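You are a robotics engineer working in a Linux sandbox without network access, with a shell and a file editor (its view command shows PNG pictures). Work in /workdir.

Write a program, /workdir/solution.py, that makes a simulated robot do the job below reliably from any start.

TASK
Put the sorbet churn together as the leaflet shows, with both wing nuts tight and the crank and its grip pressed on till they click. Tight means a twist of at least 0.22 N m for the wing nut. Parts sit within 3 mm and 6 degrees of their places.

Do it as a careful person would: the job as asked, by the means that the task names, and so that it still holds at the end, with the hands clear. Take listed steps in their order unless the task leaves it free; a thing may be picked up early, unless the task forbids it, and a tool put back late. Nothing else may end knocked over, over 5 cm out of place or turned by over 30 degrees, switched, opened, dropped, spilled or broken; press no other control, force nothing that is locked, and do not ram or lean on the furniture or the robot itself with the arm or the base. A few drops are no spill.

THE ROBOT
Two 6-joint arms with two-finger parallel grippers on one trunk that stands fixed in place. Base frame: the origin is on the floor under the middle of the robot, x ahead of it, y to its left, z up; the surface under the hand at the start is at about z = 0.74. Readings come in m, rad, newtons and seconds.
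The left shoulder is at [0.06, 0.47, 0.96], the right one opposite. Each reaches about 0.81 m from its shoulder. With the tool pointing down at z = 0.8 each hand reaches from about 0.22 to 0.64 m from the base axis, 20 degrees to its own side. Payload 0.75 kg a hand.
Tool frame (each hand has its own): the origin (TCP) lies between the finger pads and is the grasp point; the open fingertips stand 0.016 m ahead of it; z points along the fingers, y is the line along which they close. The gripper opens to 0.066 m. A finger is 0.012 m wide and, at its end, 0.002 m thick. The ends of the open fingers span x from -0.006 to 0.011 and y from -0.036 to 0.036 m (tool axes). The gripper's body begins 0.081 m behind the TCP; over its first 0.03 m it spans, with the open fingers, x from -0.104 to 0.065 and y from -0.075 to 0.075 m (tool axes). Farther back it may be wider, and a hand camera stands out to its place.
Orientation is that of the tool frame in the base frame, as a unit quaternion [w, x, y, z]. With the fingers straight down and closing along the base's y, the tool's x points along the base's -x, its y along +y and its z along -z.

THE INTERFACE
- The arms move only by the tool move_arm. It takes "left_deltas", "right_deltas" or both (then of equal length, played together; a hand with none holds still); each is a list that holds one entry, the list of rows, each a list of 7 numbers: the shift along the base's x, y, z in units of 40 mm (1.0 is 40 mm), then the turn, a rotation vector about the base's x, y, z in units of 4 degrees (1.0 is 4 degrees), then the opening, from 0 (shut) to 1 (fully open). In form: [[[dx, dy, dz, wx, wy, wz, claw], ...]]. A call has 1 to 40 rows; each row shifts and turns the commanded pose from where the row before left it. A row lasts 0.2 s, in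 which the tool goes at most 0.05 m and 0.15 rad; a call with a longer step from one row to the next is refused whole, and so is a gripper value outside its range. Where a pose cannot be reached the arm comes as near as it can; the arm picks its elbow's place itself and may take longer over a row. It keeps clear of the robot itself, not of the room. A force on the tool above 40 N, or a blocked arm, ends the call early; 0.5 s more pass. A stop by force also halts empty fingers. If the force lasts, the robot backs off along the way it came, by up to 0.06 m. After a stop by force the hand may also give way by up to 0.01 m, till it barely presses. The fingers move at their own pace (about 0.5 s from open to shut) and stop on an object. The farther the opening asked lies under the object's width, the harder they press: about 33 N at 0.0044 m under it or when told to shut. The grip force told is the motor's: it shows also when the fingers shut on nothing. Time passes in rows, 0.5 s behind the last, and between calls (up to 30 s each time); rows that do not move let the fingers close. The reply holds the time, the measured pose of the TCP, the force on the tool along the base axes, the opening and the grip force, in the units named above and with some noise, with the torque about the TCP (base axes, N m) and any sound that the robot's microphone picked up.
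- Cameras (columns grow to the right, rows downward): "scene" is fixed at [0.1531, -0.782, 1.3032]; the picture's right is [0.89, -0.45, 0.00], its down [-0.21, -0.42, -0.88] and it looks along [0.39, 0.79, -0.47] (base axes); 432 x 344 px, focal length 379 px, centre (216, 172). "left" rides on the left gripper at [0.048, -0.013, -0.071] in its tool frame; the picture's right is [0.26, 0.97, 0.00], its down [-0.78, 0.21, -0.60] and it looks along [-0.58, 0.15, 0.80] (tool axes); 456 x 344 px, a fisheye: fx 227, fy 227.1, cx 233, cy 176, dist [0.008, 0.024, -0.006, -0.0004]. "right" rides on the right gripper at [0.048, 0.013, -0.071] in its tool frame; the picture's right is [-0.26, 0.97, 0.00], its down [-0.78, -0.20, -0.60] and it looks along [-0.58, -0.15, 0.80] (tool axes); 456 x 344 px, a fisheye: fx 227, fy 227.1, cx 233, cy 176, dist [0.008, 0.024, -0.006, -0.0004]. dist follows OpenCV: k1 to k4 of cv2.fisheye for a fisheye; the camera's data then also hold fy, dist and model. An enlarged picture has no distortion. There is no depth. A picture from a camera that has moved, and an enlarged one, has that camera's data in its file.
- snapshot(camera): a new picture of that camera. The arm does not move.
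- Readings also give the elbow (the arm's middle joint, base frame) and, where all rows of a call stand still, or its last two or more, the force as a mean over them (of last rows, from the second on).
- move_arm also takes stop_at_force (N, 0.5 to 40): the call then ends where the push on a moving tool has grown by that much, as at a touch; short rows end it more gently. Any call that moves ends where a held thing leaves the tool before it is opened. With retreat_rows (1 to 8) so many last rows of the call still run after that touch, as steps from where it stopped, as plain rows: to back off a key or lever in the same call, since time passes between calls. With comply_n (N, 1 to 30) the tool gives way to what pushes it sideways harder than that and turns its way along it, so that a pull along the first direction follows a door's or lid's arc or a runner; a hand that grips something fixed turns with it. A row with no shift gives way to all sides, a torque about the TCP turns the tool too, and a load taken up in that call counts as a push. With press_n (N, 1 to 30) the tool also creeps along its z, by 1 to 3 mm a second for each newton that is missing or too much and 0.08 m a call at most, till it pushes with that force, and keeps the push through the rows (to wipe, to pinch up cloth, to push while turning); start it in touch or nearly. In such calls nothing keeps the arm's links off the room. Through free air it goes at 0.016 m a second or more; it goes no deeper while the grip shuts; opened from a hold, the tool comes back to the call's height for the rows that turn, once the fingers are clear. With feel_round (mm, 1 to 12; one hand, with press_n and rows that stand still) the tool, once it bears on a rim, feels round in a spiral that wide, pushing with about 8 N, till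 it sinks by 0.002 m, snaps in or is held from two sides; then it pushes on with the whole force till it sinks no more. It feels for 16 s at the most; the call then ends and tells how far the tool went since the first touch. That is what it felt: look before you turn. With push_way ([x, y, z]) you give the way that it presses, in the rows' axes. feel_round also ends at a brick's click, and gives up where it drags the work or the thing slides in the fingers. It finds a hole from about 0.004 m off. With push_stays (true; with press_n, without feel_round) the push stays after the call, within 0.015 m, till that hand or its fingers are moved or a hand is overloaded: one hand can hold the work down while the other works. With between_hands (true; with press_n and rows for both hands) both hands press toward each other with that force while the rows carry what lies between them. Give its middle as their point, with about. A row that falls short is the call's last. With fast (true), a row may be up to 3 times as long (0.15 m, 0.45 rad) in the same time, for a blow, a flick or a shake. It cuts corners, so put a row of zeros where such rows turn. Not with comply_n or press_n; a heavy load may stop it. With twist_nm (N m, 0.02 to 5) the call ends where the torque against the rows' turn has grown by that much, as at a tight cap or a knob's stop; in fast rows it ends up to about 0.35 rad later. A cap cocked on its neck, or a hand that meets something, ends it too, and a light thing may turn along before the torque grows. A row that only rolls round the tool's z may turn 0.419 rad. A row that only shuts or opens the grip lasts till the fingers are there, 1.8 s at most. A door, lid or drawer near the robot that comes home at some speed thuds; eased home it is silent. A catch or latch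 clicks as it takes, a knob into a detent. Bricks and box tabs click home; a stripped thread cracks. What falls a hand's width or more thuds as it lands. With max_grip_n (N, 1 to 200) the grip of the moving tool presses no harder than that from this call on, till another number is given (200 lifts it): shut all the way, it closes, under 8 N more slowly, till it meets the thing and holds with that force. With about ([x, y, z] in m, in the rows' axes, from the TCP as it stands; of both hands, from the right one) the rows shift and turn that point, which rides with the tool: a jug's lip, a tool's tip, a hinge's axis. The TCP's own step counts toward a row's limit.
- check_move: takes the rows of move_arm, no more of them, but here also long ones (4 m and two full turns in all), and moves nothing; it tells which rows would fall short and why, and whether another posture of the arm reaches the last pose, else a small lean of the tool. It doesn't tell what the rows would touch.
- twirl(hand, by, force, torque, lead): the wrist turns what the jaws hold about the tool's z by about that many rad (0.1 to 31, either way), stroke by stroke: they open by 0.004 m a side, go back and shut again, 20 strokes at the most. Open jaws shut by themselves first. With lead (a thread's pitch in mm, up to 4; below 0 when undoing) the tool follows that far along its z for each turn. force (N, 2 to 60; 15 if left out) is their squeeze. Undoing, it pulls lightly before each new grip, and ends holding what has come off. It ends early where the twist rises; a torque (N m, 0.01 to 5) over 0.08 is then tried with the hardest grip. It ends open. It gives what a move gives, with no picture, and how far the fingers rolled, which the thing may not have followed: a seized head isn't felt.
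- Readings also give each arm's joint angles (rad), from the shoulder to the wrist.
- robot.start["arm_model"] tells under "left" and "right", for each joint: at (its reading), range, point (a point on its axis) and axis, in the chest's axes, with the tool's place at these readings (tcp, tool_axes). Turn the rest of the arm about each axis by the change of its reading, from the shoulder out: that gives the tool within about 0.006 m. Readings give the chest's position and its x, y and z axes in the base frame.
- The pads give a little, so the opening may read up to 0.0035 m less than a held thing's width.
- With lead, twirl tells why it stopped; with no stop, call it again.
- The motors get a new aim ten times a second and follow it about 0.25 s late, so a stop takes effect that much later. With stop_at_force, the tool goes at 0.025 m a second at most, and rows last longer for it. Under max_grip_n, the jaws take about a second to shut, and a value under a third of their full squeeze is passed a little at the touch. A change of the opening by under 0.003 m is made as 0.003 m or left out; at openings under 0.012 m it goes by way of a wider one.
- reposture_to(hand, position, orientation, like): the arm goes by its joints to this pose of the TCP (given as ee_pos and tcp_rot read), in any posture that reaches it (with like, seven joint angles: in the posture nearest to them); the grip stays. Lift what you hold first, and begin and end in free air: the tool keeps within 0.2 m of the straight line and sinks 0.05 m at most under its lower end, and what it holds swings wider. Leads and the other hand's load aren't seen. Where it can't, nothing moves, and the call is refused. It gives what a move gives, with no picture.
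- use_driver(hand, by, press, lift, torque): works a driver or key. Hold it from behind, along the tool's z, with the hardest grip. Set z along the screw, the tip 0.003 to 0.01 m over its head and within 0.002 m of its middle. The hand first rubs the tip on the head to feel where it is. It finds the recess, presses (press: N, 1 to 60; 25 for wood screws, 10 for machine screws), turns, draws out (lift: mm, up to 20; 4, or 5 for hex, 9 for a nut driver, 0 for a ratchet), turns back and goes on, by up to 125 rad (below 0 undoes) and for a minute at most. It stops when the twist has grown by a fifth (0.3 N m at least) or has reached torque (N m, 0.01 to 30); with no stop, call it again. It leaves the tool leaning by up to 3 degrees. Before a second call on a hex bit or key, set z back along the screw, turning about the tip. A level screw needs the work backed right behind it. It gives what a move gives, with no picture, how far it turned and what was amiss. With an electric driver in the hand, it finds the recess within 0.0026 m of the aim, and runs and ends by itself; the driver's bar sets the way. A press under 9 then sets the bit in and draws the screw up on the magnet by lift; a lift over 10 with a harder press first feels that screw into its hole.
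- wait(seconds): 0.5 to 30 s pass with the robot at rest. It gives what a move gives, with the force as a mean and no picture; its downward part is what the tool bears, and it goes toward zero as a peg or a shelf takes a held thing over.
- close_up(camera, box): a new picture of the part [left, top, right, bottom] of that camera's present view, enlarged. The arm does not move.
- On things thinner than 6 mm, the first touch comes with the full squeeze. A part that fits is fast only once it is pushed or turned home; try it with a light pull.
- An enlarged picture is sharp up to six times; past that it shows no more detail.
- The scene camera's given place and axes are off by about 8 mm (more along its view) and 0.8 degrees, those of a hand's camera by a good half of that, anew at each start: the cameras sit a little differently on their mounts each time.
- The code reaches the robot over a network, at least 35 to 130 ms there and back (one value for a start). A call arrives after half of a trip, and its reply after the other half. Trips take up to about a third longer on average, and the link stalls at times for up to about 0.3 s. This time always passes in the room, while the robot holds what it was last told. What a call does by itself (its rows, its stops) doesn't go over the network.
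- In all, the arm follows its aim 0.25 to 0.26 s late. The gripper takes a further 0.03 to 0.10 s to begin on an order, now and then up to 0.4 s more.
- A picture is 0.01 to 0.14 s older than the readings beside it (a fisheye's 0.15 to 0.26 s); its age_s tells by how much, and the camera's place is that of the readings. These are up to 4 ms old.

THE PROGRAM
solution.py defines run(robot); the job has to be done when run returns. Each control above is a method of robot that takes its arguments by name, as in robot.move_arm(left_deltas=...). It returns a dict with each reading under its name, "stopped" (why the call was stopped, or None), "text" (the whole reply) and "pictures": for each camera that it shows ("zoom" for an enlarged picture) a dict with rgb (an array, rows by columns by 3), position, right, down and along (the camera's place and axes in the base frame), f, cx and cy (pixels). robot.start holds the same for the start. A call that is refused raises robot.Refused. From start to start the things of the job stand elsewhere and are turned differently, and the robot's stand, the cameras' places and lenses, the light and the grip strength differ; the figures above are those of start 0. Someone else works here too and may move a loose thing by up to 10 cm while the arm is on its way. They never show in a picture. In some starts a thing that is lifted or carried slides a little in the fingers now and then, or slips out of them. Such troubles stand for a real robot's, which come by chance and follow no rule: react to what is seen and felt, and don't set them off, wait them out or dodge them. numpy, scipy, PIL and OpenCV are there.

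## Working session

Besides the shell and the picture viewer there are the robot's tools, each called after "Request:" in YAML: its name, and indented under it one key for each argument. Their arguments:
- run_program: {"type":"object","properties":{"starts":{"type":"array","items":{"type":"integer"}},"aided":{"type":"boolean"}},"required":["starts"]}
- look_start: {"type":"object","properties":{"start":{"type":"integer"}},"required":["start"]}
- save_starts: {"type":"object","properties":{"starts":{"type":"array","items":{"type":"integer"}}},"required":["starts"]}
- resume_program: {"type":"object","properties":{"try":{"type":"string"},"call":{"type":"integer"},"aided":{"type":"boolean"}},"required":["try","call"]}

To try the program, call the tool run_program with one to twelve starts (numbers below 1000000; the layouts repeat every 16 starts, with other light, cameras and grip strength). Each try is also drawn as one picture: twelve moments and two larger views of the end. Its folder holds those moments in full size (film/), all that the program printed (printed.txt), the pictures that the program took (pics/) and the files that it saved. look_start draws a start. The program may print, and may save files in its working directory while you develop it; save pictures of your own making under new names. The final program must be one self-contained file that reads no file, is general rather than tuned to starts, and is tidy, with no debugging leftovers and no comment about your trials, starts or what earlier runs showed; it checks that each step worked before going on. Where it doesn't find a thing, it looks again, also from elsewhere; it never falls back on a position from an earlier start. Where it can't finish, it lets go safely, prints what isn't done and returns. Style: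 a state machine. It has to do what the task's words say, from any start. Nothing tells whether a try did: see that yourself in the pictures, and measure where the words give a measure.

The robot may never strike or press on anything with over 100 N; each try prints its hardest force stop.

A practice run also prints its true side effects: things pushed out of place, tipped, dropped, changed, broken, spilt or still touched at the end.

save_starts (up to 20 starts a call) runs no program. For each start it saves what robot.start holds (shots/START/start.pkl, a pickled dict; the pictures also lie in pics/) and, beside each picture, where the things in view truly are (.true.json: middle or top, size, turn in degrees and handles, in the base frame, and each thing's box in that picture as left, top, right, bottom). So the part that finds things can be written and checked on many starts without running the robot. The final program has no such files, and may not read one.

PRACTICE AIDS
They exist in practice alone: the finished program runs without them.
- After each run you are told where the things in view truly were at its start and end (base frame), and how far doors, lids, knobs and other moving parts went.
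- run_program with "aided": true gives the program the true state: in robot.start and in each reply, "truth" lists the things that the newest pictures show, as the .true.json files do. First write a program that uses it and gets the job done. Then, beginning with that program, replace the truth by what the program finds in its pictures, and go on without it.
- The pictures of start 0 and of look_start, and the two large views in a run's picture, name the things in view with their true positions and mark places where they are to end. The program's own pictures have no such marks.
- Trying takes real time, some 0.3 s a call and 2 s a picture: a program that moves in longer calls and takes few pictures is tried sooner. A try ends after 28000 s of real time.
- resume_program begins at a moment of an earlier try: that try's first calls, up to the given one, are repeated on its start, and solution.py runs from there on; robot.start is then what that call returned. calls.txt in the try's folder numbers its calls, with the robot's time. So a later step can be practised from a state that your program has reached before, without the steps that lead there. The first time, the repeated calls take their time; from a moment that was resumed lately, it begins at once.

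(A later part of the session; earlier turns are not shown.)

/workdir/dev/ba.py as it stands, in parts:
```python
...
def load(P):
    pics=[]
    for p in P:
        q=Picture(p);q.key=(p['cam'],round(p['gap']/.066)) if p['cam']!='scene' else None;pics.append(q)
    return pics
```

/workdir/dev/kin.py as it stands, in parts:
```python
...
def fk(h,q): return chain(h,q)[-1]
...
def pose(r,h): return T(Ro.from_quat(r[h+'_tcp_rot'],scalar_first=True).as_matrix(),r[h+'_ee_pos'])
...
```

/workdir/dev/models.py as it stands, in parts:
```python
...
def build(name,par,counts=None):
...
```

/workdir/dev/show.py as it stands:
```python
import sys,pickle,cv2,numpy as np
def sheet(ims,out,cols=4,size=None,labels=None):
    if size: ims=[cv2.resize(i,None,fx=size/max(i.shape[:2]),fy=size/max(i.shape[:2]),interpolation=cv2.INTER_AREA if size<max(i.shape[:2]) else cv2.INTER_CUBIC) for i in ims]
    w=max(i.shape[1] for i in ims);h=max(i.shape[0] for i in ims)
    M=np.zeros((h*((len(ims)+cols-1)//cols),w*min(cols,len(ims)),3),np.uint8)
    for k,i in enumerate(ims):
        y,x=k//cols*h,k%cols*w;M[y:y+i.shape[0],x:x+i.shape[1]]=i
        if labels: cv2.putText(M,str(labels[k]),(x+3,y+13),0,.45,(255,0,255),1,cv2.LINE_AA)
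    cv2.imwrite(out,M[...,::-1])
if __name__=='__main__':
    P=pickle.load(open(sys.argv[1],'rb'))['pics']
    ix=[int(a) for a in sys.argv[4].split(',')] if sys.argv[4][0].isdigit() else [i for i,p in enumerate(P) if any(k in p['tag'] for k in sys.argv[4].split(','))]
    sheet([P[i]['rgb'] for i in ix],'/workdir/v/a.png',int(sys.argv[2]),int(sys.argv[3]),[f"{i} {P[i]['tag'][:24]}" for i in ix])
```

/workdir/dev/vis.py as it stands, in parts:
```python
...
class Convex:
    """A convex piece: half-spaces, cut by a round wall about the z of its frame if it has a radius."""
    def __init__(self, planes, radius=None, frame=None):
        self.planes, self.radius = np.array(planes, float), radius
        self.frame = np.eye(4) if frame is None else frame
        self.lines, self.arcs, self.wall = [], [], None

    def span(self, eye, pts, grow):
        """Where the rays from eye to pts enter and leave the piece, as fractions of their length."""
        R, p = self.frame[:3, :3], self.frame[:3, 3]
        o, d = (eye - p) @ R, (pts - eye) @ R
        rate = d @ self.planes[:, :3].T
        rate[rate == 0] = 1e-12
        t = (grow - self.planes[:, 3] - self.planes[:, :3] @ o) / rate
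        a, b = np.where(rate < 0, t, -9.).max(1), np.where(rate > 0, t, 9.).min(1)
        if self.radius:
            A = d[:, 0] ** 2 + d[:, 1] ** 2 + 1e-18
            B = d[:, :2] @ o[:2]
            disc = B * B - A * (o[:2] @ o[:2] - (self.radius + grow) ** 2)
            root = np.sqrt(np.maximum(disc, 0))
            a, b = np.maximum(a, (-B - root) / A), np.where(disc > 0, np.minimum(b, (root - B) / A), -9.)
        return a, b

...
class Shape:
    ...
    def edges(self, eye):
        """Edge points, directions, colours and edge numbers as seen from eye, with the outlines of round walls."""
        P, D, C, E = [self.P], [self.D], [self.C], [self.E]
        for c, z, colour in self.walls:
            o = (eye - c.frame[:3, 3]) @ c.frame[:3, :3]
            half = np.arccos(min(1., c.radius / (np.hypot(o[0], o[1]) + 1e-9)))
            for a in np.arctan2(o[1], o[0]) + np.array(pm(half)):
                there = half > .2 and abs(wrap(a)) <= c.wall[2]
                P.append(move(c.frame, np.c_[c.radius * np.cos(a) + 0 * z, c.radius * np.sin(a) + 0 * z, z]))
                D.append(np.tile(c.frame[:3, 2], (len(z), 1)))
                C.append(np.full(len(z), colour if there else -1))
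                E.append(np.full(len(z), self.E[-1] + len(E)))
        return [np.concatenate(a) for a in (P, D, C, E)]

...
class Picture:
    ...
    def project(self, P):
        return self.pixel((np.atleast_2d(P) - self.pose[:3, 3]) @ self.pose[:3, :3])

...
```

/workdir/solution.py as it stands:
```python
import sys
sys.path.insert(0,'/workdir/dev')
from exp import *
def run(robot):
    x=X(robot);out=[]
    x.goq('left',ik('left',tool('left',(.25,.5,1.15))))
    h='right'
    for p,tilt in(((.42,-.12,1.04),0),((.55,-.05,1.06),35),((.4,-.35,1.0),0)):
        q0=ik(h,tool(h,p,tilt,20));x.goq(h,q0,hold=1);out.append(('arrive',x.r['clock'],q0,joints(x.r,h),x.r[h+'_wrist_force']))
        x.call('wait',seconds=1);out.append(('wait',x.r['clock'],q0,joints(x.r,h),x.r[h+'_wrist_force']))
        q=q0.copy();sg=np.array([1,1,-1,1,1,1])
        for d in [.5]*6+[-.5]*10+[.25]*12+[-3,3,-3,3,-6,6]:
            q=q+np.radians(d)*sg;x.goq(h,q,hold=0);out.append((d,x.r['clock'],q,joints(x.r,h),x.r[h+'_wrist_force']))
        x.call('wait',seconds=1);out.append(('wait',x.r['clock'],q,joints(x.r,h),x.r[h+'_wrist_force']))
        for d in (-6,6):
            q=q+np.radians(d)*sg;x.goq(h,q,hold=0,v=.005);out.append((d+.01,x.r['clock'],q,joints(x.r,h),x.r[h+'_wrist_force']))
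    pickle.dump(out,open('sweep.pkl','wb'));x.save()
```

```bash
cd /workdir/dev; cat > t5.py <<'E'
from exp import *
np.set_printoptions(precision=2,suppress=True,linewidth=200)
O=pickle.load(open('../runs/009_start0/sweep.pkl','rb'))
for d,t,qc,q,F in O[:39]: print(d,t,np.degrees(qc-q),F,(fk('right',q)-fk('right',qc))[:3,3]*1e3)
for f in (0,15):
  O=pickle.load(open(f'../runs/009_start{f}/sweep.pkl','rb'))
  for k in range(3):
    o=O[39*k:39*k+39];e=np.array([np.degrees(a[2]-a[3]) for a in o])
    print(f,k,'mid',(e[7]+e[17])/2,'half',(e[7]-e[17])/2,'big',(e[35]-e[34])/2,(e[38]-e[37])/2)
E
python3 t5.py
```

```text
arrive 4.8 [ 0.3   0.18 -0.62 -0.52  0.19  0.  ] [-12.3, -12.0, -6.4] [-0.2  -1.44 -1.66]
wait 6.3 [ 0.3   0.18 -0.51 -0.52  0.14  0.12] [-9.1, -9.8, -6.0] [-0.13 -1.38 -1.07]
0.5 7.0 [ 0.17  0.5  -0.83 -0.19  0.52  0.1 ] [-11.0, -11.0, -5.9] [-0.09 -1.32  0.12]
0.5 7.8 [ 0.27  0.6  -0.93 -0.38  0.62  0.09] [-10.2, -10.3, -4.9] [ 0.07 -1.49  0.51]
0.5 8.6 [ 0.31  0.53 -0.92 -0.28  0.6   0.47] [-13.4, -12.8, -7.5] [ 0.66 -1.9  -0.04]
0.5 9.3 [ 0.3   0.4  -0.73 -0.29  0.3   0.4 ] [-12.7, -12.8, -6.7] [ 0.28 -2.04 -0.18]
0.5 10.1 [ 0.28  0.38 -0.6  -0.31  0.34  0.33] [-10.1, -11.0, -6.1] [ 0.51 -1.54  0.36]
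0.5 11.1 [ 0.38  0.2  -0.3  -0.32  0.1   0.2 ] [-6.2, -7.3, -3.3] [ 1.25 -1.97  0.28]
-0.5 11.9 [ 0.17 -0.3  -0.2  -0.82  0.   -0.02] [6.8, 9.1, 4.4] [-1.04  0.8  -3.52]
-0.5 12.7 [ 0.18 -0.8   0.19 -0.81 -0.5   0.11] [0.5, 0.6, -1.7] [-0.99  0.57 -5.93]
-0.5 13.5 [-0.03 -1.3   0.06 -0.39 -0.25  0.01] [11.6, 13.2, 3.8] [ -0.56   1.69 -11.1 ]
-0.5 14.3 [ 0.22 -1.4   0.16 -0.72 -0.3   0.09] [16.2, 16.0, 6.3] [  0.39   1.18 -11.45]
-0.5 15.0 [ 0.17 -1.62  0.48 -0.7  -0.51  0.27] [13.9, 14.1, 4.6] [  0.47   1.68 -11.67]
-0.5 15.8 [ 0.19 -1.6   0.58 -0.8  -0.49  0.29] [15.2, 14.3, 4.5] [  0.59   2.07 -11.04]
-0.5 16.6 [ 0.21 -1.7   0.8  -0.79 -0.59 -0.1 ] [14.2, 14.9, 5.9] [  1.01   2.2  -10.83]
-0.5 17.4 [ 0.22 -1.63  0.61 -0.83 -0.46  0.09] [16.9, 15.4, 6.7] [  0.96   2.14 -11.17]
-0.5 18.2 [ 0.18 -1.38  0.19 -0.93 -0.16  0.22] [17.3, 15.5, 7.2] [  0.27   2.45 -11.19]
-0.5 18.9 [ 0.08 -1.48  0.4  -0.68 -0.26  0.18] [16.8, 15.6, 6.1] [  0.57   2.74 -10.95]
0.25 19.7 [ 0.33 -1.17  0.04 -0.55  0.05  0.43] [15.1, 13.0, 4.8] [  2.1    0.54 -10.12]
0.25 20.5 [ 0.29 -0.92 -0.21 -0.3   0.3   0.39] [5.7, 6.9, -0.2] [ 2.37  0.06 -9.2 ]
0.25 21.2 [ 0.32 -0.67  0.11 -0.45 -0.14  0.36] [-2.5, -2.5, -3.4] [ 1.38 -0.38 -5.35]
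0.25 22.0 [ 0.28 -0.42 -0.14 -0.2  -0.    0.21] [-0.7, -1.3, -1.6] [ 1.36 -1.13 -4.43]
0.25 22.7 [ 0.36 -0.17 -0.39 -0.35  0.36  0.23] [-0.9, -0.7, -0.7] [ 1.69 -1.06 -3.53]
0.25 23.5 [ 0.32  0.08 -0.41 -0.33  0.21  0.19] [-12.0, -11.0, -7.2] [ 0.85 -1.51 -1.44]
0.25 24.2 [ 0.23  0.33 -0.66 -0.25  0.46  0.04] [-11.2, -10.9, -6.8] [ 0.39 -1.18 -0.54]
0.25 25.0 [ 0.19  0.18 -0.33  0.    0.02  0.29] [-10.2, -10.9, -5.4] [ 0.43 -1.9  -0.19]
0.25 25.8 [ 0.15  0.37 -0.58 -0.04  0.27  0.02] [-9.2, -9.7, -3.5] [ 0.1  -1.6   0.21]
0.25 26.5 [ 0.4   0.39 -0.61 -0.59  0.52  0.39] [-10.7, -11.0, -5.7] [ 0.89 -1.25  0.32]
0.25 27.3 [ 0.42  0.12 -0.28 -0.45  0.08  0.24] [-12.9, -12.9, -7.0] [ 1.12 -1.94 -0.34]
0.25 28.1 [ 0.27  0.37 -0.53 -0.2   0.33  0.2 ] [1.9, 0.6, 3.8] [ 0.73 -1.67  0.55]
-3 28.8 [ 0.48 -1.82  0.98 -0.91 -0.78  0.12] [17.5, 14.7, 8.0] [  2.49   0.8  -11.03]
3 29.6 [ 0.1   0.2  -0.3  -0.32  0.22  0.6 ] [-12.7, -12.4, -7.5] [-0.33 -0.05  0.23]
-3 30.3 [ 0.48 -1.71  0.86 -0.62 -0.78  0.01] [17.4, 15.3, 5.9] [  2.81  -0.24 -10.59]
3 31.2 [ 0.1   0.09 -0.02 -0.38 -0.01  0.37] [-10.7, -10.6, -4.8] [-0.41  0.14  0.7 ]
-6 32.4 [ 0.29 -1.9   1.   -0.82 -0.8   0.27] [17.8, 13.4, 6.6] [  1.99   2.03 -11.65]
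6 33.5 [-0.01  0.2  -0.42 -0.2   0.33  0.09] [-13.0, -12.6, -8.1] [-0.7   0.46 -0.37]
wait 35.1 [-0.01  0.09 -0.3  -0.32  0.33  0.09] [-11.9, -11.4, -5.8] [-0.66  1.05 -0.78]
-5.99 38.8 [ 0.17 -1.5   0.48 -0.82 -0.57  0.39] [17.3, 13.2, 6.9] [  0.49   2.1  -10.86]
6.01 42.6 [ 0.22  0.32 -0.42 -0.2   0.1   0.09] [-7.5, -6.7, -3.5] [ 0.07 -1.63  0.65]
0 0 mid [ 0.23 -0.64  0.05 -0.5  -0.08  0.19] half [ 0.15  0.84 -0.35  0.18  0.18  0.01] big [-0.15  1.05 -0.71  0.31  0.56 -0.09] [ 0.02  0.91 -0.45  0.31  0.34 -0.15]
0 1 mid [ 0.22 -0.98 -0.31 -0.7   0.06  0.39] half [ 0.01  1.15 -0.61  0.38  0.47 -0.19] big [-0.27  1.08 -0.59  0.31  0.39 -0.01] [ 0.11  1.2  -0.99  0.19  0.71  0.11]
0 2 mid [ 0.29 -0.06 -0.06 -0.62 -0.41  0.7 ] half [ 0.04  0.64 -0.47  0.29  0.29 -0.11] big [-0.01  0.62 -0.62  0.45  0.45 -0.07] [-0.01  0.59 -0.45  0.25  0.31  0.05]
15 0 mid [ 0.15 -0.56 -0.78 -0.24  0.38  0.13] half [ 0.06  1.04 -0.84  0.27  0.47 -0.05] big [-0.15  1.05 -0.88  0.25  0.51  0.05] [ 0.05  0.88 -0.59  0.19  0.31  0.11]
15 1 mid [ 0.16 -0.49 -1.52 -0.45  0.72  0.3 ] half [-0.05  1.01 -0.61  0.47  0.21 -0.22] big [-0.15  1.08 -0.91  0.36  0.54  0.16] [ 0.25  1.2  -1.05 -0.07  0.62  0.19]
15 2 mid [ 0.14 -0.09 -0.49 -0.3   0.05  0.5 ] half [ 0.18  0.61 -0.49  0.09  0.24  0.21] big [ 0.11  0.65 -0.68  0.31  0.45  0.16] [ 0.08  0.54 -0.54  0.25  0.19 -0.12]
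```

```bash
cd /workdir
python3 dev/show.py runs/005_start0/log.pkl 4 456 32,92,94,43,33,39,41,47,56,22,73,87
```

```text
(no output)
```

View /workdir/v/a.png

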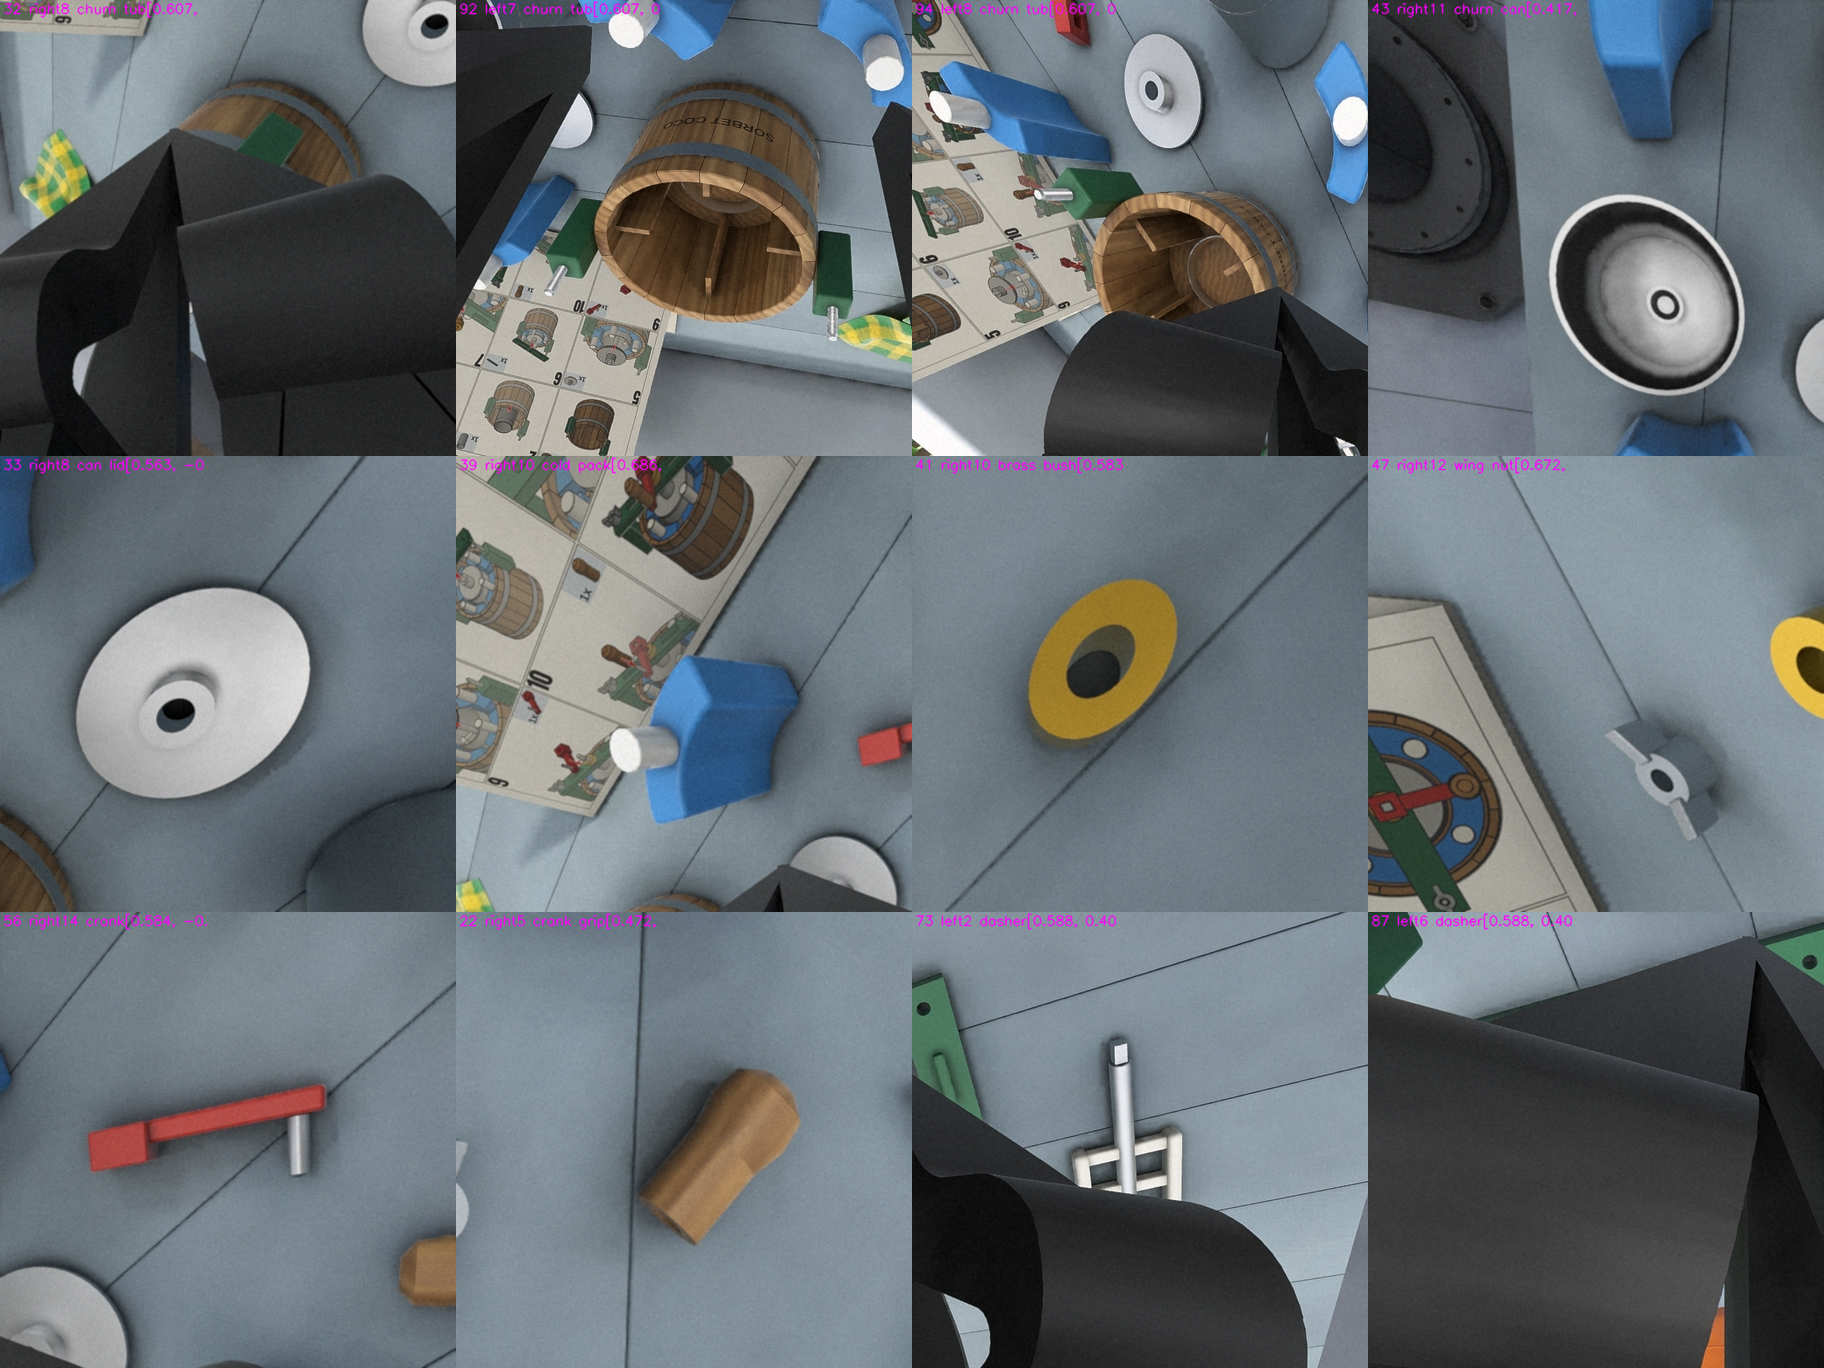

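```bash
mkdir -p /workdir/src; cd /workdir; cat > src/a_geometry.py <<'E'
"""Puts the sorbet churn together.

The hand cameras first calibrate the arms on the tub and find the parts. The tub is drawn to where the right hand
can stand upright over both studs. Then each part is picked up, measured in the fingers, lined up by sight, set in
its place and checked. `Job` at the end of the file is the state machine; lengths are metres unless marked mm.
"""
import itertools

import cv2
import numpy as np
from scipy.optimize import least_squares
from scipy.spatial import ConvexHull
from scipy.spatial.transform import Rotation

cv2.setNumThreads(1)
MM, DEG = 1e-3, np.pi / 180
TABLE = .74
UP = np.array([0., 0., 1.])
HANDS = ('right', 'left')


class Trouble(Exception):
    """A step that did not work as it should."""


# ---------------------------------------------------------------------------------------------------- geometry

def norm(v):
    return np.linalg.norm(v, axis=-1)


def unit(v):
    return v / (norm(v)[..., None] + 1e-12)


def wrap(angle, period=2 * np.pi):
    return (angle + period / 2) % period - period / 2


def both(size):
    return -size, size


def frame(R=np.eye(3), p=(0, 0, 0)):
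    R, p = np.asarray(R, float), np.asarray(p, float)
    M = np.zeros(np.broadcast_shapes(R.shape[:-2], p.shape[:-1]) + (4, 4))
    M[..., :3, :3], M[..., :3, 3], M[..., 3, 3] = R, p, 1
    return M


def shift(x=0., y=0., z=0.):
    return frame(p=np.stack(np.broadcast_arrays(x, y, z), -1))


def turn(axis, angle):
    """Frames turned about the x, y or z axis."""
    i, j = {'x': (1, 2), 'y': (2, 0), 'z': (0, 1)}[axis]
    M = np.tile(np.eye(4), np.shape(angle) + (1, 1))
    M[..., i, i] = M[..., j, j] = np.cos(angle)
    M[..., j, i], M[..., i, j] = np.sin(angle), -np.sin(angle)
    return M


def inv(M):
    R = np.swapaxes(M[..., :3, :3], -1, -2)
    return frame(R, -(R @ M[..., :3, 3:])[..., 0])


def move(M, points):
    """The points carried by each of the frames."""
    points = np.asarray(points, float)
    offset = M[..., :3, 3] if points.ndim == 1 else M[..., None, :3, 3]
    return points @ np.swapaxes(M[..., :3, :3], -1, -2) + offset


def nudged(M, step):
    """M shifted by step[:3] and turned about its own origin by step[3:], both in the outer frame's axes."""
    return frame(Rotation.from_rotvec(step[3:]).as_matrix() @ M[:3, :3], M[:3, 3] + step[:3])


def offset(A, B):
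    """The step that nudges A into B."""
    turned = Rotation.from_matrix(B[..., :3, :3] @ np.swapaxes(A[..., :3, :3], -1, -2))
    return np.concatenate([B[..., :3, 3] - A[..., :3, 3], turned.as_rotvec()], -1)


def raised(M, height):
    return shift(z=height) @ M


def heading(v):
    return np.arctan2(v[..., 1], v[..., 0])


def slant(v):
    """The angle between a direction and straight up."""
    return np.arccos(np.clip(unit(v)[..., 2], -1, 1))


# -------------------------------------------------------------------------------------------------- kinematics

SHOULDER = {'left': np.array([.06, .47, .96]), 'right': np.array([.06, -.47, .96])}
SIDE = {'left': -1, 'right': 1}
ELBOW, FOREARM, WRIST = (.05955, .3), .3, .1998
Q_LOW = np.array([-2.9, -1.7, .55, -2.4, .3, -2.95])
Q_HIGH = np.array([2.9, 1.15, 2.95, 2.4, 2.05, 2.95])
DOWN = turn('y', np.pi)


def links(hand, q):
    """The frames of the upper arm, the forearm and the tool for joint angles q."""
    q, s = np.moveaxis(q, -1, 0), SIDE[hand]
    upper = frame(p=SHOULDER[hand]) @ turn('z', s * q[0]) @ turn('y', q[1])
    fore = upper @ shift(ELBOW[0], 0, ELBOW[1]) @ turn('y', q[2])
    wrist = fore @ shift(z=FOREARM) @ turn('z', s * q[3]) @ turn('y', q[4])
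    return upper, fore, wrist @ turn('z', s * q[5]) @ shift(z=WRIST)


def forward(hand, q):
    return links(hand, q)[2]


def inverse(hand, M):
    """Joint angles for tool poses; a pose out of reach gives a stretched elbow, which `within` rejects."""
    w = M[..., :3, 3] - WRIST * M[..., :3, 2] - SHOULDER[hand]
    upper, bend = np.hypot(*ELBOW), np.arctan2(*ELBOW)
    e = np.arccos(np.clip((norm(w) ** 2 - upper ** 2 - FOREARM ** 2) / (2 * upper * FOREARM), -1, 1))
    lift = slant(w) - np.arctan2(FOREARM * np.sin(e), upper + FOREARM * np.cos(e))
    W = turn('y', -lift - e) @ turn('z', -heading(w)) @ M
    s = SIDE[hand]
    return np.stack([s * heading(w), lift - bend, e + bend, s * heading(W[..., 2]), slant(W[..., :3, 2]),
                     s * np.arctan2(W[..., 2, 1], -W[..., 2, 0])], -1)


def within(q, spare=0.):
    return np.all((q > Q_LOW + spare) & (q < Q_HIGH - spare), -1)
E
cat > src/b_shapes.py <<'E'


# ------------------------------------------------------------------------------------------------------ shapes

COLOURS = ('blue', 'green', 'red', 'yellow', 'wood', 'pale', 'metal', 'dark')


class Convex:
    """A convex piece: half-spaces, cut by a round wall about the z of its frame if it has a radius."""

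    def __init__(self, planes, radius=None, pose=np.eye(4)):
        self.planes, self.radius, self.pose = np.array(planes, float), radius, pose
        self.lines, self.circles = [], []

    def span(self, eye, points, grow):
        """Where the rays from eye to the points enter and leave the piece, as fractions of their length."""
        R, p = self.pose[:3, :3], self.pose[:3, 3]
        o, d = (eye - p) @ R, (points - eye) @ R
        rate = d @ self.planes[:, :3].T
        rate[rate == 0] = 1e-12
        t = (grow - self.planes[:, 3] - o @ self.planes[:, :3].T) / rate
        a, b = np.where(rate < 0, t, -9.).max(1), np.where(rate > 0, t, 9.).min(1)
        if self.radius:
            o, d = o[..., :2], d[:, :2] + 1e-9
            A, B = (d * d).sum(1), (d * o).sum(1)
            disc = B * B - A * ((o * o).sum(-1) - (self.radius + grow) ** 2)
            root = np.sqrt(np.maximum(disc, 0))
            a, b = np.maximum(a, (-B - root) / A), np.where(disc > 0, np.minimum(b, (root - B) / A), -9.)
        return a, b


def hull(corners, pose=np.eye(4)):
    """The convex piece with these corners (mm)."""
    corners = np.array(corners, float) * MM
    faces = ConvexHull(corners)
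    piece = Convex(np.unique(faces.equations.round(7), axis=0), None, pose)
    pairs = {tuple(sorted(np.delete(triangle, k)))
             for i, triangle in enumerate(faces.simplices) for k, j in enumerate(faces.neighbors[i])
             if faces.equations[i, :3] @ faces.equations[j, :3] < .95}
    piece.lines = [(corners[i], corners[j]) for i, j in sorted(pairs)]
    return piece


def box(xs, ys, zs, pose=np.eye(4)):
    return hull(list(itertools.product(xs, ys, zs)), pose)


def rod(radius, bottom, top, x=0., rims=(True, True)):
    """An upright cylinder (mm); rims tells which of its two rims show as edges."""
    piece = Convex([(0, 0, -1, bottom * MM), (0, 0, 1, -top * MM)], radius * MM, shift(x * MM))
    piece.circles = [z * MM for z, shows in zip((bottom, top), rims) if shows]
    return piece


def bore(radius, bottom, top, x=0.):
    """A hole of which only the upper rim shows."""
    return rod(radius, bottom, top, x, (False, True))


def ring(radius, z, angles):
    return [(radius * np.cos(a * DEG), radius * np.sin(a * DEG), z) for a in angles]


class Shape:
    """Solids, each (colour, body, holes...), with points along their edges."""

    def __init__(self, solids, step=MM):
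        self.solids, self.walls, runs = solids, [], []

        def spread(length):
            n = max(2, int(length / step))
            return (np.arange(n) + .5) / n

        for colour, body, *holes in solids:
            for piece in (body, *holes):
                own = [(a + np.outer(.04 + .92 * spread(norm(b - a)), b - a), unit(b - a)) for a, b in piece.lines]
                for z in piece.circles:
                    a = 2 * np.pi * spread(2 * np.pi * piece.radius)
                    own.append((np.c_[piece.radius * np.cos(a), piece.radius * np.sin(a), z + 0 * a],
                                np.c_[-np.sin(a), np.cos(a), 0 * a]))
                for p, d in own:
                    runs.append((move(piece.pose, p), np.broadcast_to(d, p.shape) @ piece.pose[:3, :3].T,
                                 np.full(len(p), COLOURS.index(colour)), np.full(len(p), len(runs))))
            if body.radius:
                bottom, top = body.planes[0, 3], -body.planes[1, 3]
                self.walls.append((body, bottom + (top - bottom) * spread(top - bottom), COLOURS.index(colour)))
        self.fixed = [np.concatenate(column) for column in zip(*runs)]
        self.points = self.fixed[0]
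        self.middle = (self.points.min(0) + self.points.max(0)) / 2
        self.radius = norm(self.points - self.middle).max() + 2 * MM

    def edges(self, eye):
        """Edge points, directions, colours and edge numbers as seen from eye, with the outlines of round walls."""
        runs = [self.fixed]
        for body, z, colour in self.walls:
            o = move(inv(body.pose), eye)
            half = np.arccos(min(1., body.radius / (norm(o[:2]) + 1e-9)))
            for a in heading(o) + np.array(both(half)) if half > .2 else ():
                points = move(body.pose @ turn('z', a), np.c_[body.radius + 0 * z, 0 * z, z])
                runs.append((points, np.tile(body.pose[:3, 2], (len(z), 1)), np.full(len(z), colour),
                             np.full(len(z), self.fixed[3][-1] + len(runs))))
        return [np.concatenate(column) for column in zip(*runs)]

    def strike(self, eye, points, grow=-.15 * MM):
        """How far along each ray from eye to a point the shape begins (1: it does not), and its colour there."""
        first, colours = np.ones(len(points)), np.full(len(points), -1)
        eye = np.broadcast_to(eye, points.shape)
        d = points - eye
        t = np.clip((d * (self.middle - eye)).sum(1) / (d * d).sum(1), 0, 1)
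        near = np.flatnonzero(norm(eye + t[:, None] * d - self.middle) < self.radius + max(grow, 0))
        eye, points = eye[near], points[near]
        for colour, body, *holes in self.solids if len(near) else ():
            a, b = body.span(eye, points, grow)
            a = np.maximum(a, 0)
            for hole in holes:
                into, out = hole.span(eye, points, max(-grow, 0) + 1e-6)
                a = np.where((into <= a) & (out > a), out, a)
            hit = (a < b) & (a < first[near])
            first[near[hit]], colours[near[hit]] = a[hit], COLOURS.index(colour)
        return first, colours

    def hides(self, pose, eye, points, grow=-.15 * MM):
        """Which of the points the shape hides from the eye when it stands at pose."""
        back = inv(pose)
        return self.strike(move(back, eye), move(back, points), grow)[0] < 1

    def from_above(self, pose, step):
        """The points where upright rays on a grid meet the shape, and its colours there."""
        points = move(pose, self.points)
        low, high = points.min(0) - MM, points.max(0) + MM
        x, y = np.meshgrid(*[np.arange(low[k] + .6 * step, high[k], step) for k in range(2)])
        top, bottom = (np.c_[x.ravel(), y.ravel(), np.full(x.size, z)] for z in (high[2], low[2]))
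        t, colours = self.strike(move(inv(pose), top), move(inv(pose), bottom), 0)
        return (top + t[:, None] * (bottom - top))[t < 1], colours[t < 1]


def tub_shape():
    inside = rod(86, 12, 140, rims=(False, False))
    return Shape([('wood', rod(97, 0, 140), bore(86, 12, 140)),
                  ('wood', rod(97.7, 19, 36), inside), ('wood', rod(97.7, 105, 122), inside)]
                 + [('green', box((k * 97.5, k * 125.4), both(13), (100, 170))) for k in both(1)]
                 + [('metal', bore(3.8, 170, 198, k * STUD / MM)) for k in both(1)]
                 + [('wood', box((54, 86), both(3), (12, 121), turn('z', k * np.pi / 2))) for k in range(4)], 2 * MM)


def pack_shape():
    facets = np.linspace(-34.4, 34.4, 5)
    body = hull([p for z in (0, 115) for p in ring(84.4, z, facets) + ring(58.2, z, both(34.4))], shift(-CAP))
    body.lines = [(a, b) for a, b in body.lines if min(a[0], b[0]) > .05 or a[1] * b[1] > 0]
    hollow = rod(58.2, 0, 115, -CAP / MM, (False, False))
    for z in (0, 115):
        arc = np.array(ring(58.2, z, facets)) * MM
        body.lines += list(zip(arc, arc[1:]))
    return Shape([('blue', body, hollow), ('pale', rod(10.5, 115, 148))])


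def nut_shape():
    wing = ((6.8, 3.8), (20.5, 9), (20.5, 22), (6.8, 17.3))
    return Shape([('metal', rod(10, 0, 16.2), bore(4.2, 0, 16.2))]
                 + [('metal', hull([(k * x, y, z) for y in both(2.7) for x, z in wing])) for k in both(1)])


def grip_shape():
    levels = [ring(r, z, np.arange(22.5, 360, 45)) for r, z in ((12.2, 0), (12.2, 28), (14.5, 41), (13.4, 50), (6.8, 55))]
    return Shape([('wood', hull(a + b), rod(4.2, 0, 28, rims=(a is levels[0], False))) for a, b in zip(levels, levels[1:])])


def dasher_shape():
    return Shape([('metal', rod(4.5, 0, 8)), ('metal', rod(6.5, 8, 180)), ('metal', box(both(4.6), both(4.6), (180, 198)))]
                 + [('pale', box((k * 29.2, k * 39.4), both(3), (12.5, 105))) for k in both(1)]
                 + [('pale', box(both(29.2), both(3), (z - 5.5, z + 5.5))) for z in (22, 60, 98)])


STUD, CAP, PIN = .112, .071, .072
SHAPES = {
    'tub': tub_shape(), 'pack': pack_shape(), 'nut': nut_shape(), 'grip': grip_shape(), 'dasher': dasher_shape(),
    'can': Shape([('metal', rod(45, 0, 128), bore(42.2, 4, 128)), ('metal', bore(9.2, 4, 14), bore(6, 4, 14))]),
    'lid': Shape([('metal', rod(41, 0, 8, rims=(True, False)), rod(7.4, 0, 30, rims=(True, False))),
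                  ('metal', rod(47, 8, 12), rod(7.4, 0, 30, rims=(False, False))),
                  ('metal', rod(15, 12, 30), bore(7.4, 0, 30))]),
    'bridge': Shape([('green', box(both(128), both(18), (0, 12)), rod(11, 0, 12),
                      *[rod(4.5, 0, 12, k * STUD / MM) for k in both(1)])]
                    + [('green', box((k * 34.5, k * 77.5), both(3.4), (12, 18))) for k in both(1)]),
    'bush': Shape([('yellow', rod(10, 0, 10, rims=(True, False)), rod(7.3, 0, 22, rims=(True, False))),
                   ('yellow', rod(16, 10, 22), bore(7.3, 0, 22))]),
    'crank': Shape([('red', box(both(13), both(13), (0, 18)), box(both(5.5), both(5.5), (0, 18))),
                    ('red', box((13, 81.5), both(7.3), (0, 9))), ('metal', rod(4, 9, 36, PIN / MM))]),
}
E
cat > build.py <<'E'
import glob,sys
s=''.join(open(f).read() for f in sorted(glob.glob('/workdir/src/*.py')))
open('/workdir/dev/prog.py','w').write(s)
if len(sys.argv)>1:
    open('/workdir/solution.py','w').write(s+('' if sys.argv[1]=='final' else '\n\n'+open('/workdir/dev/'+sys.argv[1]+'.py').read()))
print(s.count('\n'),'lines')
E
python3 build.py; cd dev; python3 - <<'E'
import time;t=time.time()
from prog import *
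print(time.time()-t)
import kin,pickle
q=np.array([.3,.2,1.2,.4,1.,.5])
for h in HANDS: print(abs(forward(h,q)-kin.fk(h,q)).max(),inverse(h,forward(h,np.array([q,q*.9]))))
P=pickle.load(open('../runs/008_start13/log.pkl','rb'))['pics']
for p in P[:3]: print({k:v for k,v in p.items() if k not in('rgb','truth')})
for f in ('008_start13','008_start15','008_start5','005_start0'):
  P=pickle.load(open(f'../runs/{f}/log.pkl','rb'))['pics']
  for h in HANDS:
    L=[np.r_[(m:=inv(p['M'])@frame(np.array([p['right'],p['down'],p['along']]).T,p['position']))[:3,3]*1e3,Rotation.from_matrix(m[:3,:3]).as_rotvec()/DEG] for p in P if p['cam']==h and 'dist' in p]
    print(f,h,np.median(L,0).round(2),np.std(L,0).round(2))
E
```

```text
324 lines
0.7970743179321289
0.0 [[0.3  0.2  1.2  0.4  1.   0.5 ]
 [0.27 0.18 1.08 0.36 0.9  0.45]]
0.0 [[0.3  0.2  1.2  0.4  1.   0.5 ]
 [0.27 0.18 1.08 0.36 0.9  0.45]]
{'position': array([ 0.2953, -0.0161,  1.2093]), 'right': array([ 0.7155, -0.6583,  0.2338]), 'down': array([-0.6071, -0.7515, -0.2582]), 'along': array([ 0.3456,  0.0428, -0.9374]), 'f': 227.0, 'cx': 233.0, 'cy': 176.0, 'fy': 227.1, 'dist': array([ 0.008 ,  0.024 , -0.006 , -0.0004]), 'model': 'fisheye', 'age_s': 0.229, 'cam': 'right', 'tag': 'right0', 'M': array([[ 0.09025831,  0.7642159 ,  0.63861373,  0.3269    ],
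       [ 0.72666486, -0.48902661,  0.48250508, -0.0108    ],
       [ 0.68103716,  0.42050806, -0.59946756,  1.1289    ],
       [ 0.        ,  0.        ,  0.        ,  1.        ]]), 'q': array([ 1.204,  0.098,  1.487, -0.625,  0.812, -2.88 ]), 'gap': 0.066}
{'position': array([ 0.2953, -0.0161,  1.2093]), 'right': array([ 0.7155, -0.6583,  0.2338]), 'down': array([-0.6071, -0.7515, -0.2582]), 'along': array([ 0.3456,  0.0428, -0.9374]), 'f': 484.3, 'cx': 256.9, 'cy': 488.0, 'age_s': 0.232, 'cam': 'right', 'tag': 'right0 tub', 'M': array([[ 0.09025831,  0.7642159 ,  0.63861373,  0.3269    ],
       [ 0.72666486, -0.48902661,  0.48250508, -0.0108    ],
       [ 0.68103716,  0.42050806, -0.59946756,  1.1289    ],
       [ 0.        ,  0.        ,  0.        ,  1.        ]]), 'q': array([ 1.204,  0.098,  1.487, -0.625,  0.812, -2.88 ]), 'gap': 0.066}
{'position': array([ 0.5782, -0.1719,  1.1837]), 'right': array([-0.308 , -0.6808, -0.6646]), 'down': array([-0.8558, -0.1069,  0.506 ]), 'along': array([-0.4155,  0.7246, -0.5497]), 'f': 227.0, 'cx': 233.0, 'cy': 176.0, 'fy': 227.1, 'dist': array([ 0.008 ,  0.024 , -0.006 , -0.0004]), 'model': 'fisheye', 'age_s': 0.228, 'cam': 'right', 'tag': 'right1', 'M': array([[ 0.98239118, -0.05869273,  0.17737737,  0.5444    ],
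       [-0.16111969, -0.74679678,  0.64524027, -0.1092    ],
       [ 0.09459393, -0.66245734, -0.74310313,  1.135     ],
       [ 0.        ,  0.        ,  0.        ,  1.        ]]), 'q': array([ 0.476,  0.668,  0.471,  0.517,  1.47 , -2.449]), 'gap': 0.066}
008_start13 right [ 48.09  12.8  -70.78 -25.7  -33.36 100.8 ] [0.3  0.35 0.13 0.05 0.05 0.03]
008_start13 left [ 47.98 -12.22 -71.53 -31.18 -23.97  72.46] [0.5  0.59 0.33 0.06 0.06 0.06]
008_start15 right [ 48.28  12.66 -70.87 -25.69 -33.42 100.75] [0.37 0.19 0.23 0.07 0.06 0.04]
008_start15 left [ 48.17 -12.58 -71.68 -31.15 -23.96  72.38] [0.62 0.57 0.28 0.06 0.07 0.06]
008_start5 right [ 47.98  12.46 -70.9  -25.66 -33.37 100.71] [0.28 0.34 0.13 0.09 0.1  0.05]
008_start5 left [ 47.89 -13.27 -71.33 -31.15 -24.01  72.33] [0.77 0.64 0.36 0.07 0.08 0.04]
005_start0 right [ 48.08  12.67 -71.06 -25.7  -33.33 100.78] [0.23 0.28 0.16 0.07 0.08 0.05]
005_start0 left [ 48.49 -12.54 -71.42 -31.18 -23.97  72.44] [0.45 0.57 0.2  0.05 0.07 0.06]
```

```bash
cd /workdir/dev; cat > t6.py <<'E'
from prog import *
import pickle,vis
from show import sheet
np.set_printoptions(precision=2,suppress=True,linewidth=200)
ims=[]
for s in range(16):
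    S=pickle.load(open(f'../shots/{s}/start.pkl','rb'))
    for h in HANDS:
        p=vis.Picture(S['pictures'][h]);x,y=np.meshgrid(np.arange(.36,.7,.01),np.arange(-.42,.42,.01))
        uv=p.project(np.c_[x.ravel(),y.ravel(),0*x.ravel()+.74]);uv=uv[p.inside(uv)].astype(int)
        c=p.rgb[uv[:,1],uv[:,0]].astype(float);c=c[(c.max(1)>70)&(c.max(1)<250)]
        r=c/c.mean(1,keepdims=True);m=np.median(r,0)
        for k in range(5): m=r[norm(r-m)<.1].mean(0)
        print(s,h,len(c),m,(norm(r-m)<.06).mean().round(2),np.median(c[norm(r-m)<.06].mean(1)).round())
        if s<8 : ims.append(np.clip(p.rgb/m*[.88,1.02,1.10],0,255).astype(np.uint8))
sheet(ims,'../v/a.png',4)
E
python3 t6.py
```

```text
0 right 1748 [0.92 1.01 1.07] 0.65 151.0
0 left 1628 [0.91 1.01 1.08] 0.61 149.0
1 right 1947 [0.9  1.02 1.07] 0.65 144.0
1 left 1635 [0.92 1.02 1.06] 0.66 146.0
2 right 1961 [0.89 1.02 1.09] 0.66 172.0
2 left 1638 [0.91 1.03 1.06] 0.55 182.0
3 right 1578 [0.94 1.04 1.03] 0.66 160.0
3 left 1774 [0.93 1.03 1.03] 0.7 180.0
4 right 1864 [0.96 1.02 1.01] 0.59 145.0
4 left 1549 [0.9  1.03 1.07] 0.54 136.0
5 right 1823 [0.9  1.03 1.07] 0.65 176.0
5 left 1730 [0.92 1.02 1.06] 0.54 182.0
6 right 1547 [0.96 1.01 1.03] 0.59 133.0
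6 left 1627 [0.91 1.01 1.08] 0.65 133.0
7 right 1141 [0.92 1.02 1.05] 0.63 168.0
7 left 1660 [0.94 1.02 1.04] 0.69 150.0
8 right 1729 [0.86 1.   1.14] 0.6 194.0
8 left 1831 [0.86 1.   1.14] 0.48 178.0
9 right 1537 [0.93 1.01 1.07] 0.65 152.0
9 left 1602 [0.94 1.   1.05] 0.52 143.0
10 right 1964 [0.95 1.01 1.04] 0.66 158.0
10 left 1776 [0.93 1.02 1.05] 0.67 164.0
11 right 1804 [0.91 1.01 1.07] 0.61 146.0
11 left 1870 [0.9  1.02 1.09] 0.61 158.0
12 right 1557 [0.95 1.01 1.04] 0.56 179.0
12 left 1686 [1.   1.01 0.99] 0.48 159.0
13 right 1719 [0.85 1.   1.15] 0.61 163.0
13 left 1635 [0.85 1.   1.15] 0.46 162.0
14 right 1633 [0.86 1.01 1.13] 0.55 199.0
14 left 1769 [0.92 1.01 1.07] 0.4 208.0
15 right 1508 [1.01 0.99 1.  ] 0.68 183.0
15 left 1709 [0.93 1.01 1.06] 0.5 172.0
```

View /workdir/v/a.png

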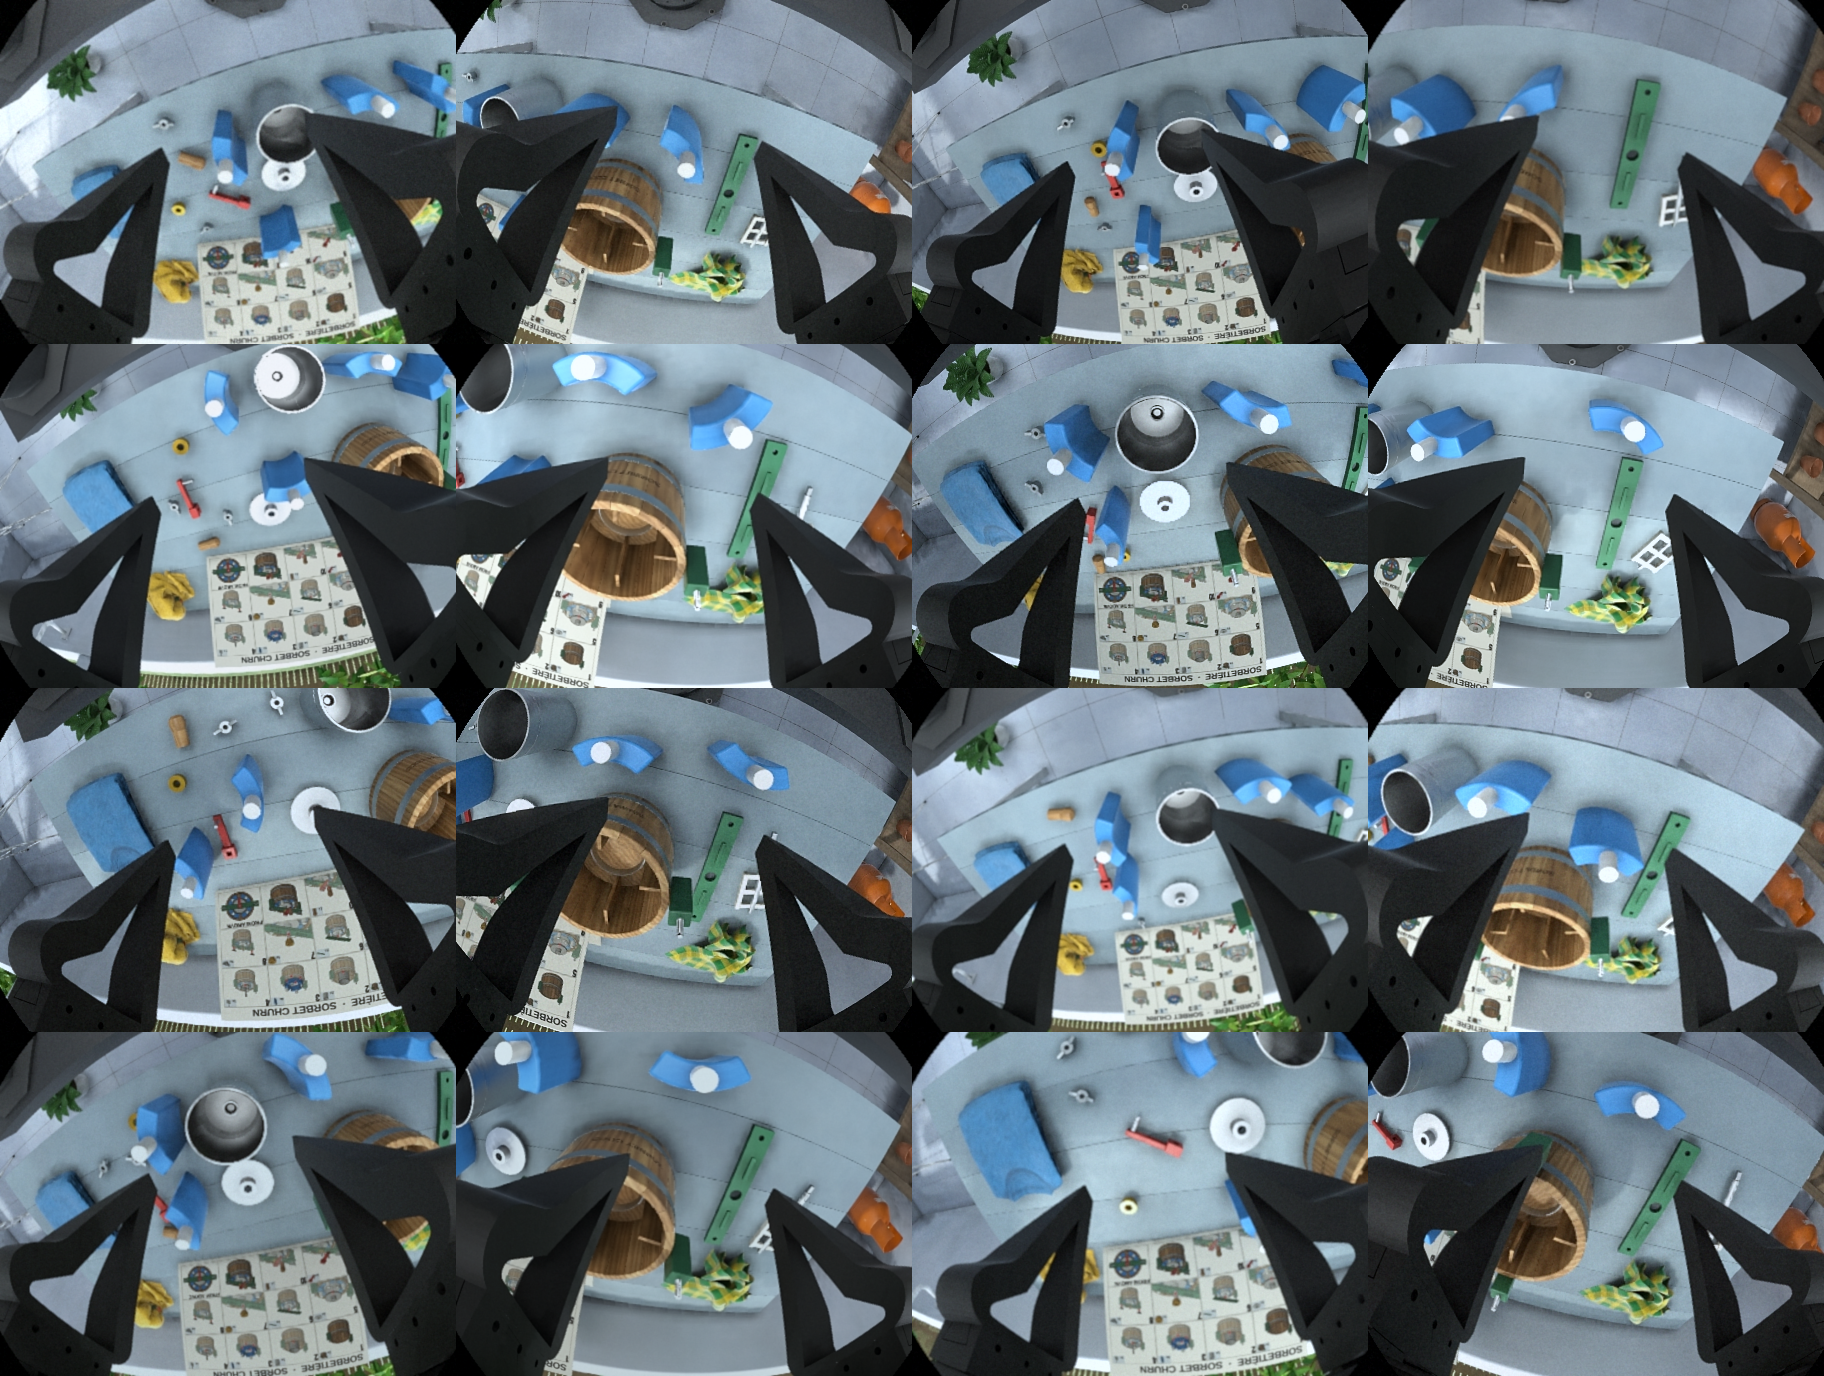

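```bash
cd /workdir/dev; cat > t7.py <<'E'
from prog import *
import pickle,vis
from show import sheet
ims=[]
for f in ('008_start13','008_start5'):
  P=pickle.load(open(f'../runs/{f}/log.pkl','rb'))['pics']
  for h in HANDS:
    d=[p for p in P if p['tag']==h+'f1'][0];p=vis.Picture(d);p.pose=inv(d['M'])@p.told
    x,z=np.meshgrid(np.arange(-50,50,.25),np.arange(25,-90,-.25))
    uv=p.project(np.c_[x.ravel(),0*x.ravel()-SIDE[h]*33,z.ravel()]*MM).reshape(*x.shape,2).astype(np.float32)
    im=cv2.remap((255*(p.rgb/255)**.5).astype(np.uint8),uv,None,cv2.INTER_LINEAR)
    for a in range(-40,50,10):
        for b in range(20,-90,-10): cv2.circle(im,((a+50)*4,(25-b)*4),2 if a and b else 3,(255,0,0) if a and b else (255,255,0),-1)
    ims.append(im)
d=[p for p in P if p['tag']=='hand2 z'][0];ims.append((255*(d['rgb']/255)**.5).astype(np.uint8))
for k in '034': d=[p for p in P if p['tag']==f'hand{k} z'][0];ims.append((255*(d['rgb']/255)**.5).astype(np.uint8))
sheet(ims,'../v/a.png',4)
E
python3 t7.py
```

```text
(no output)
```

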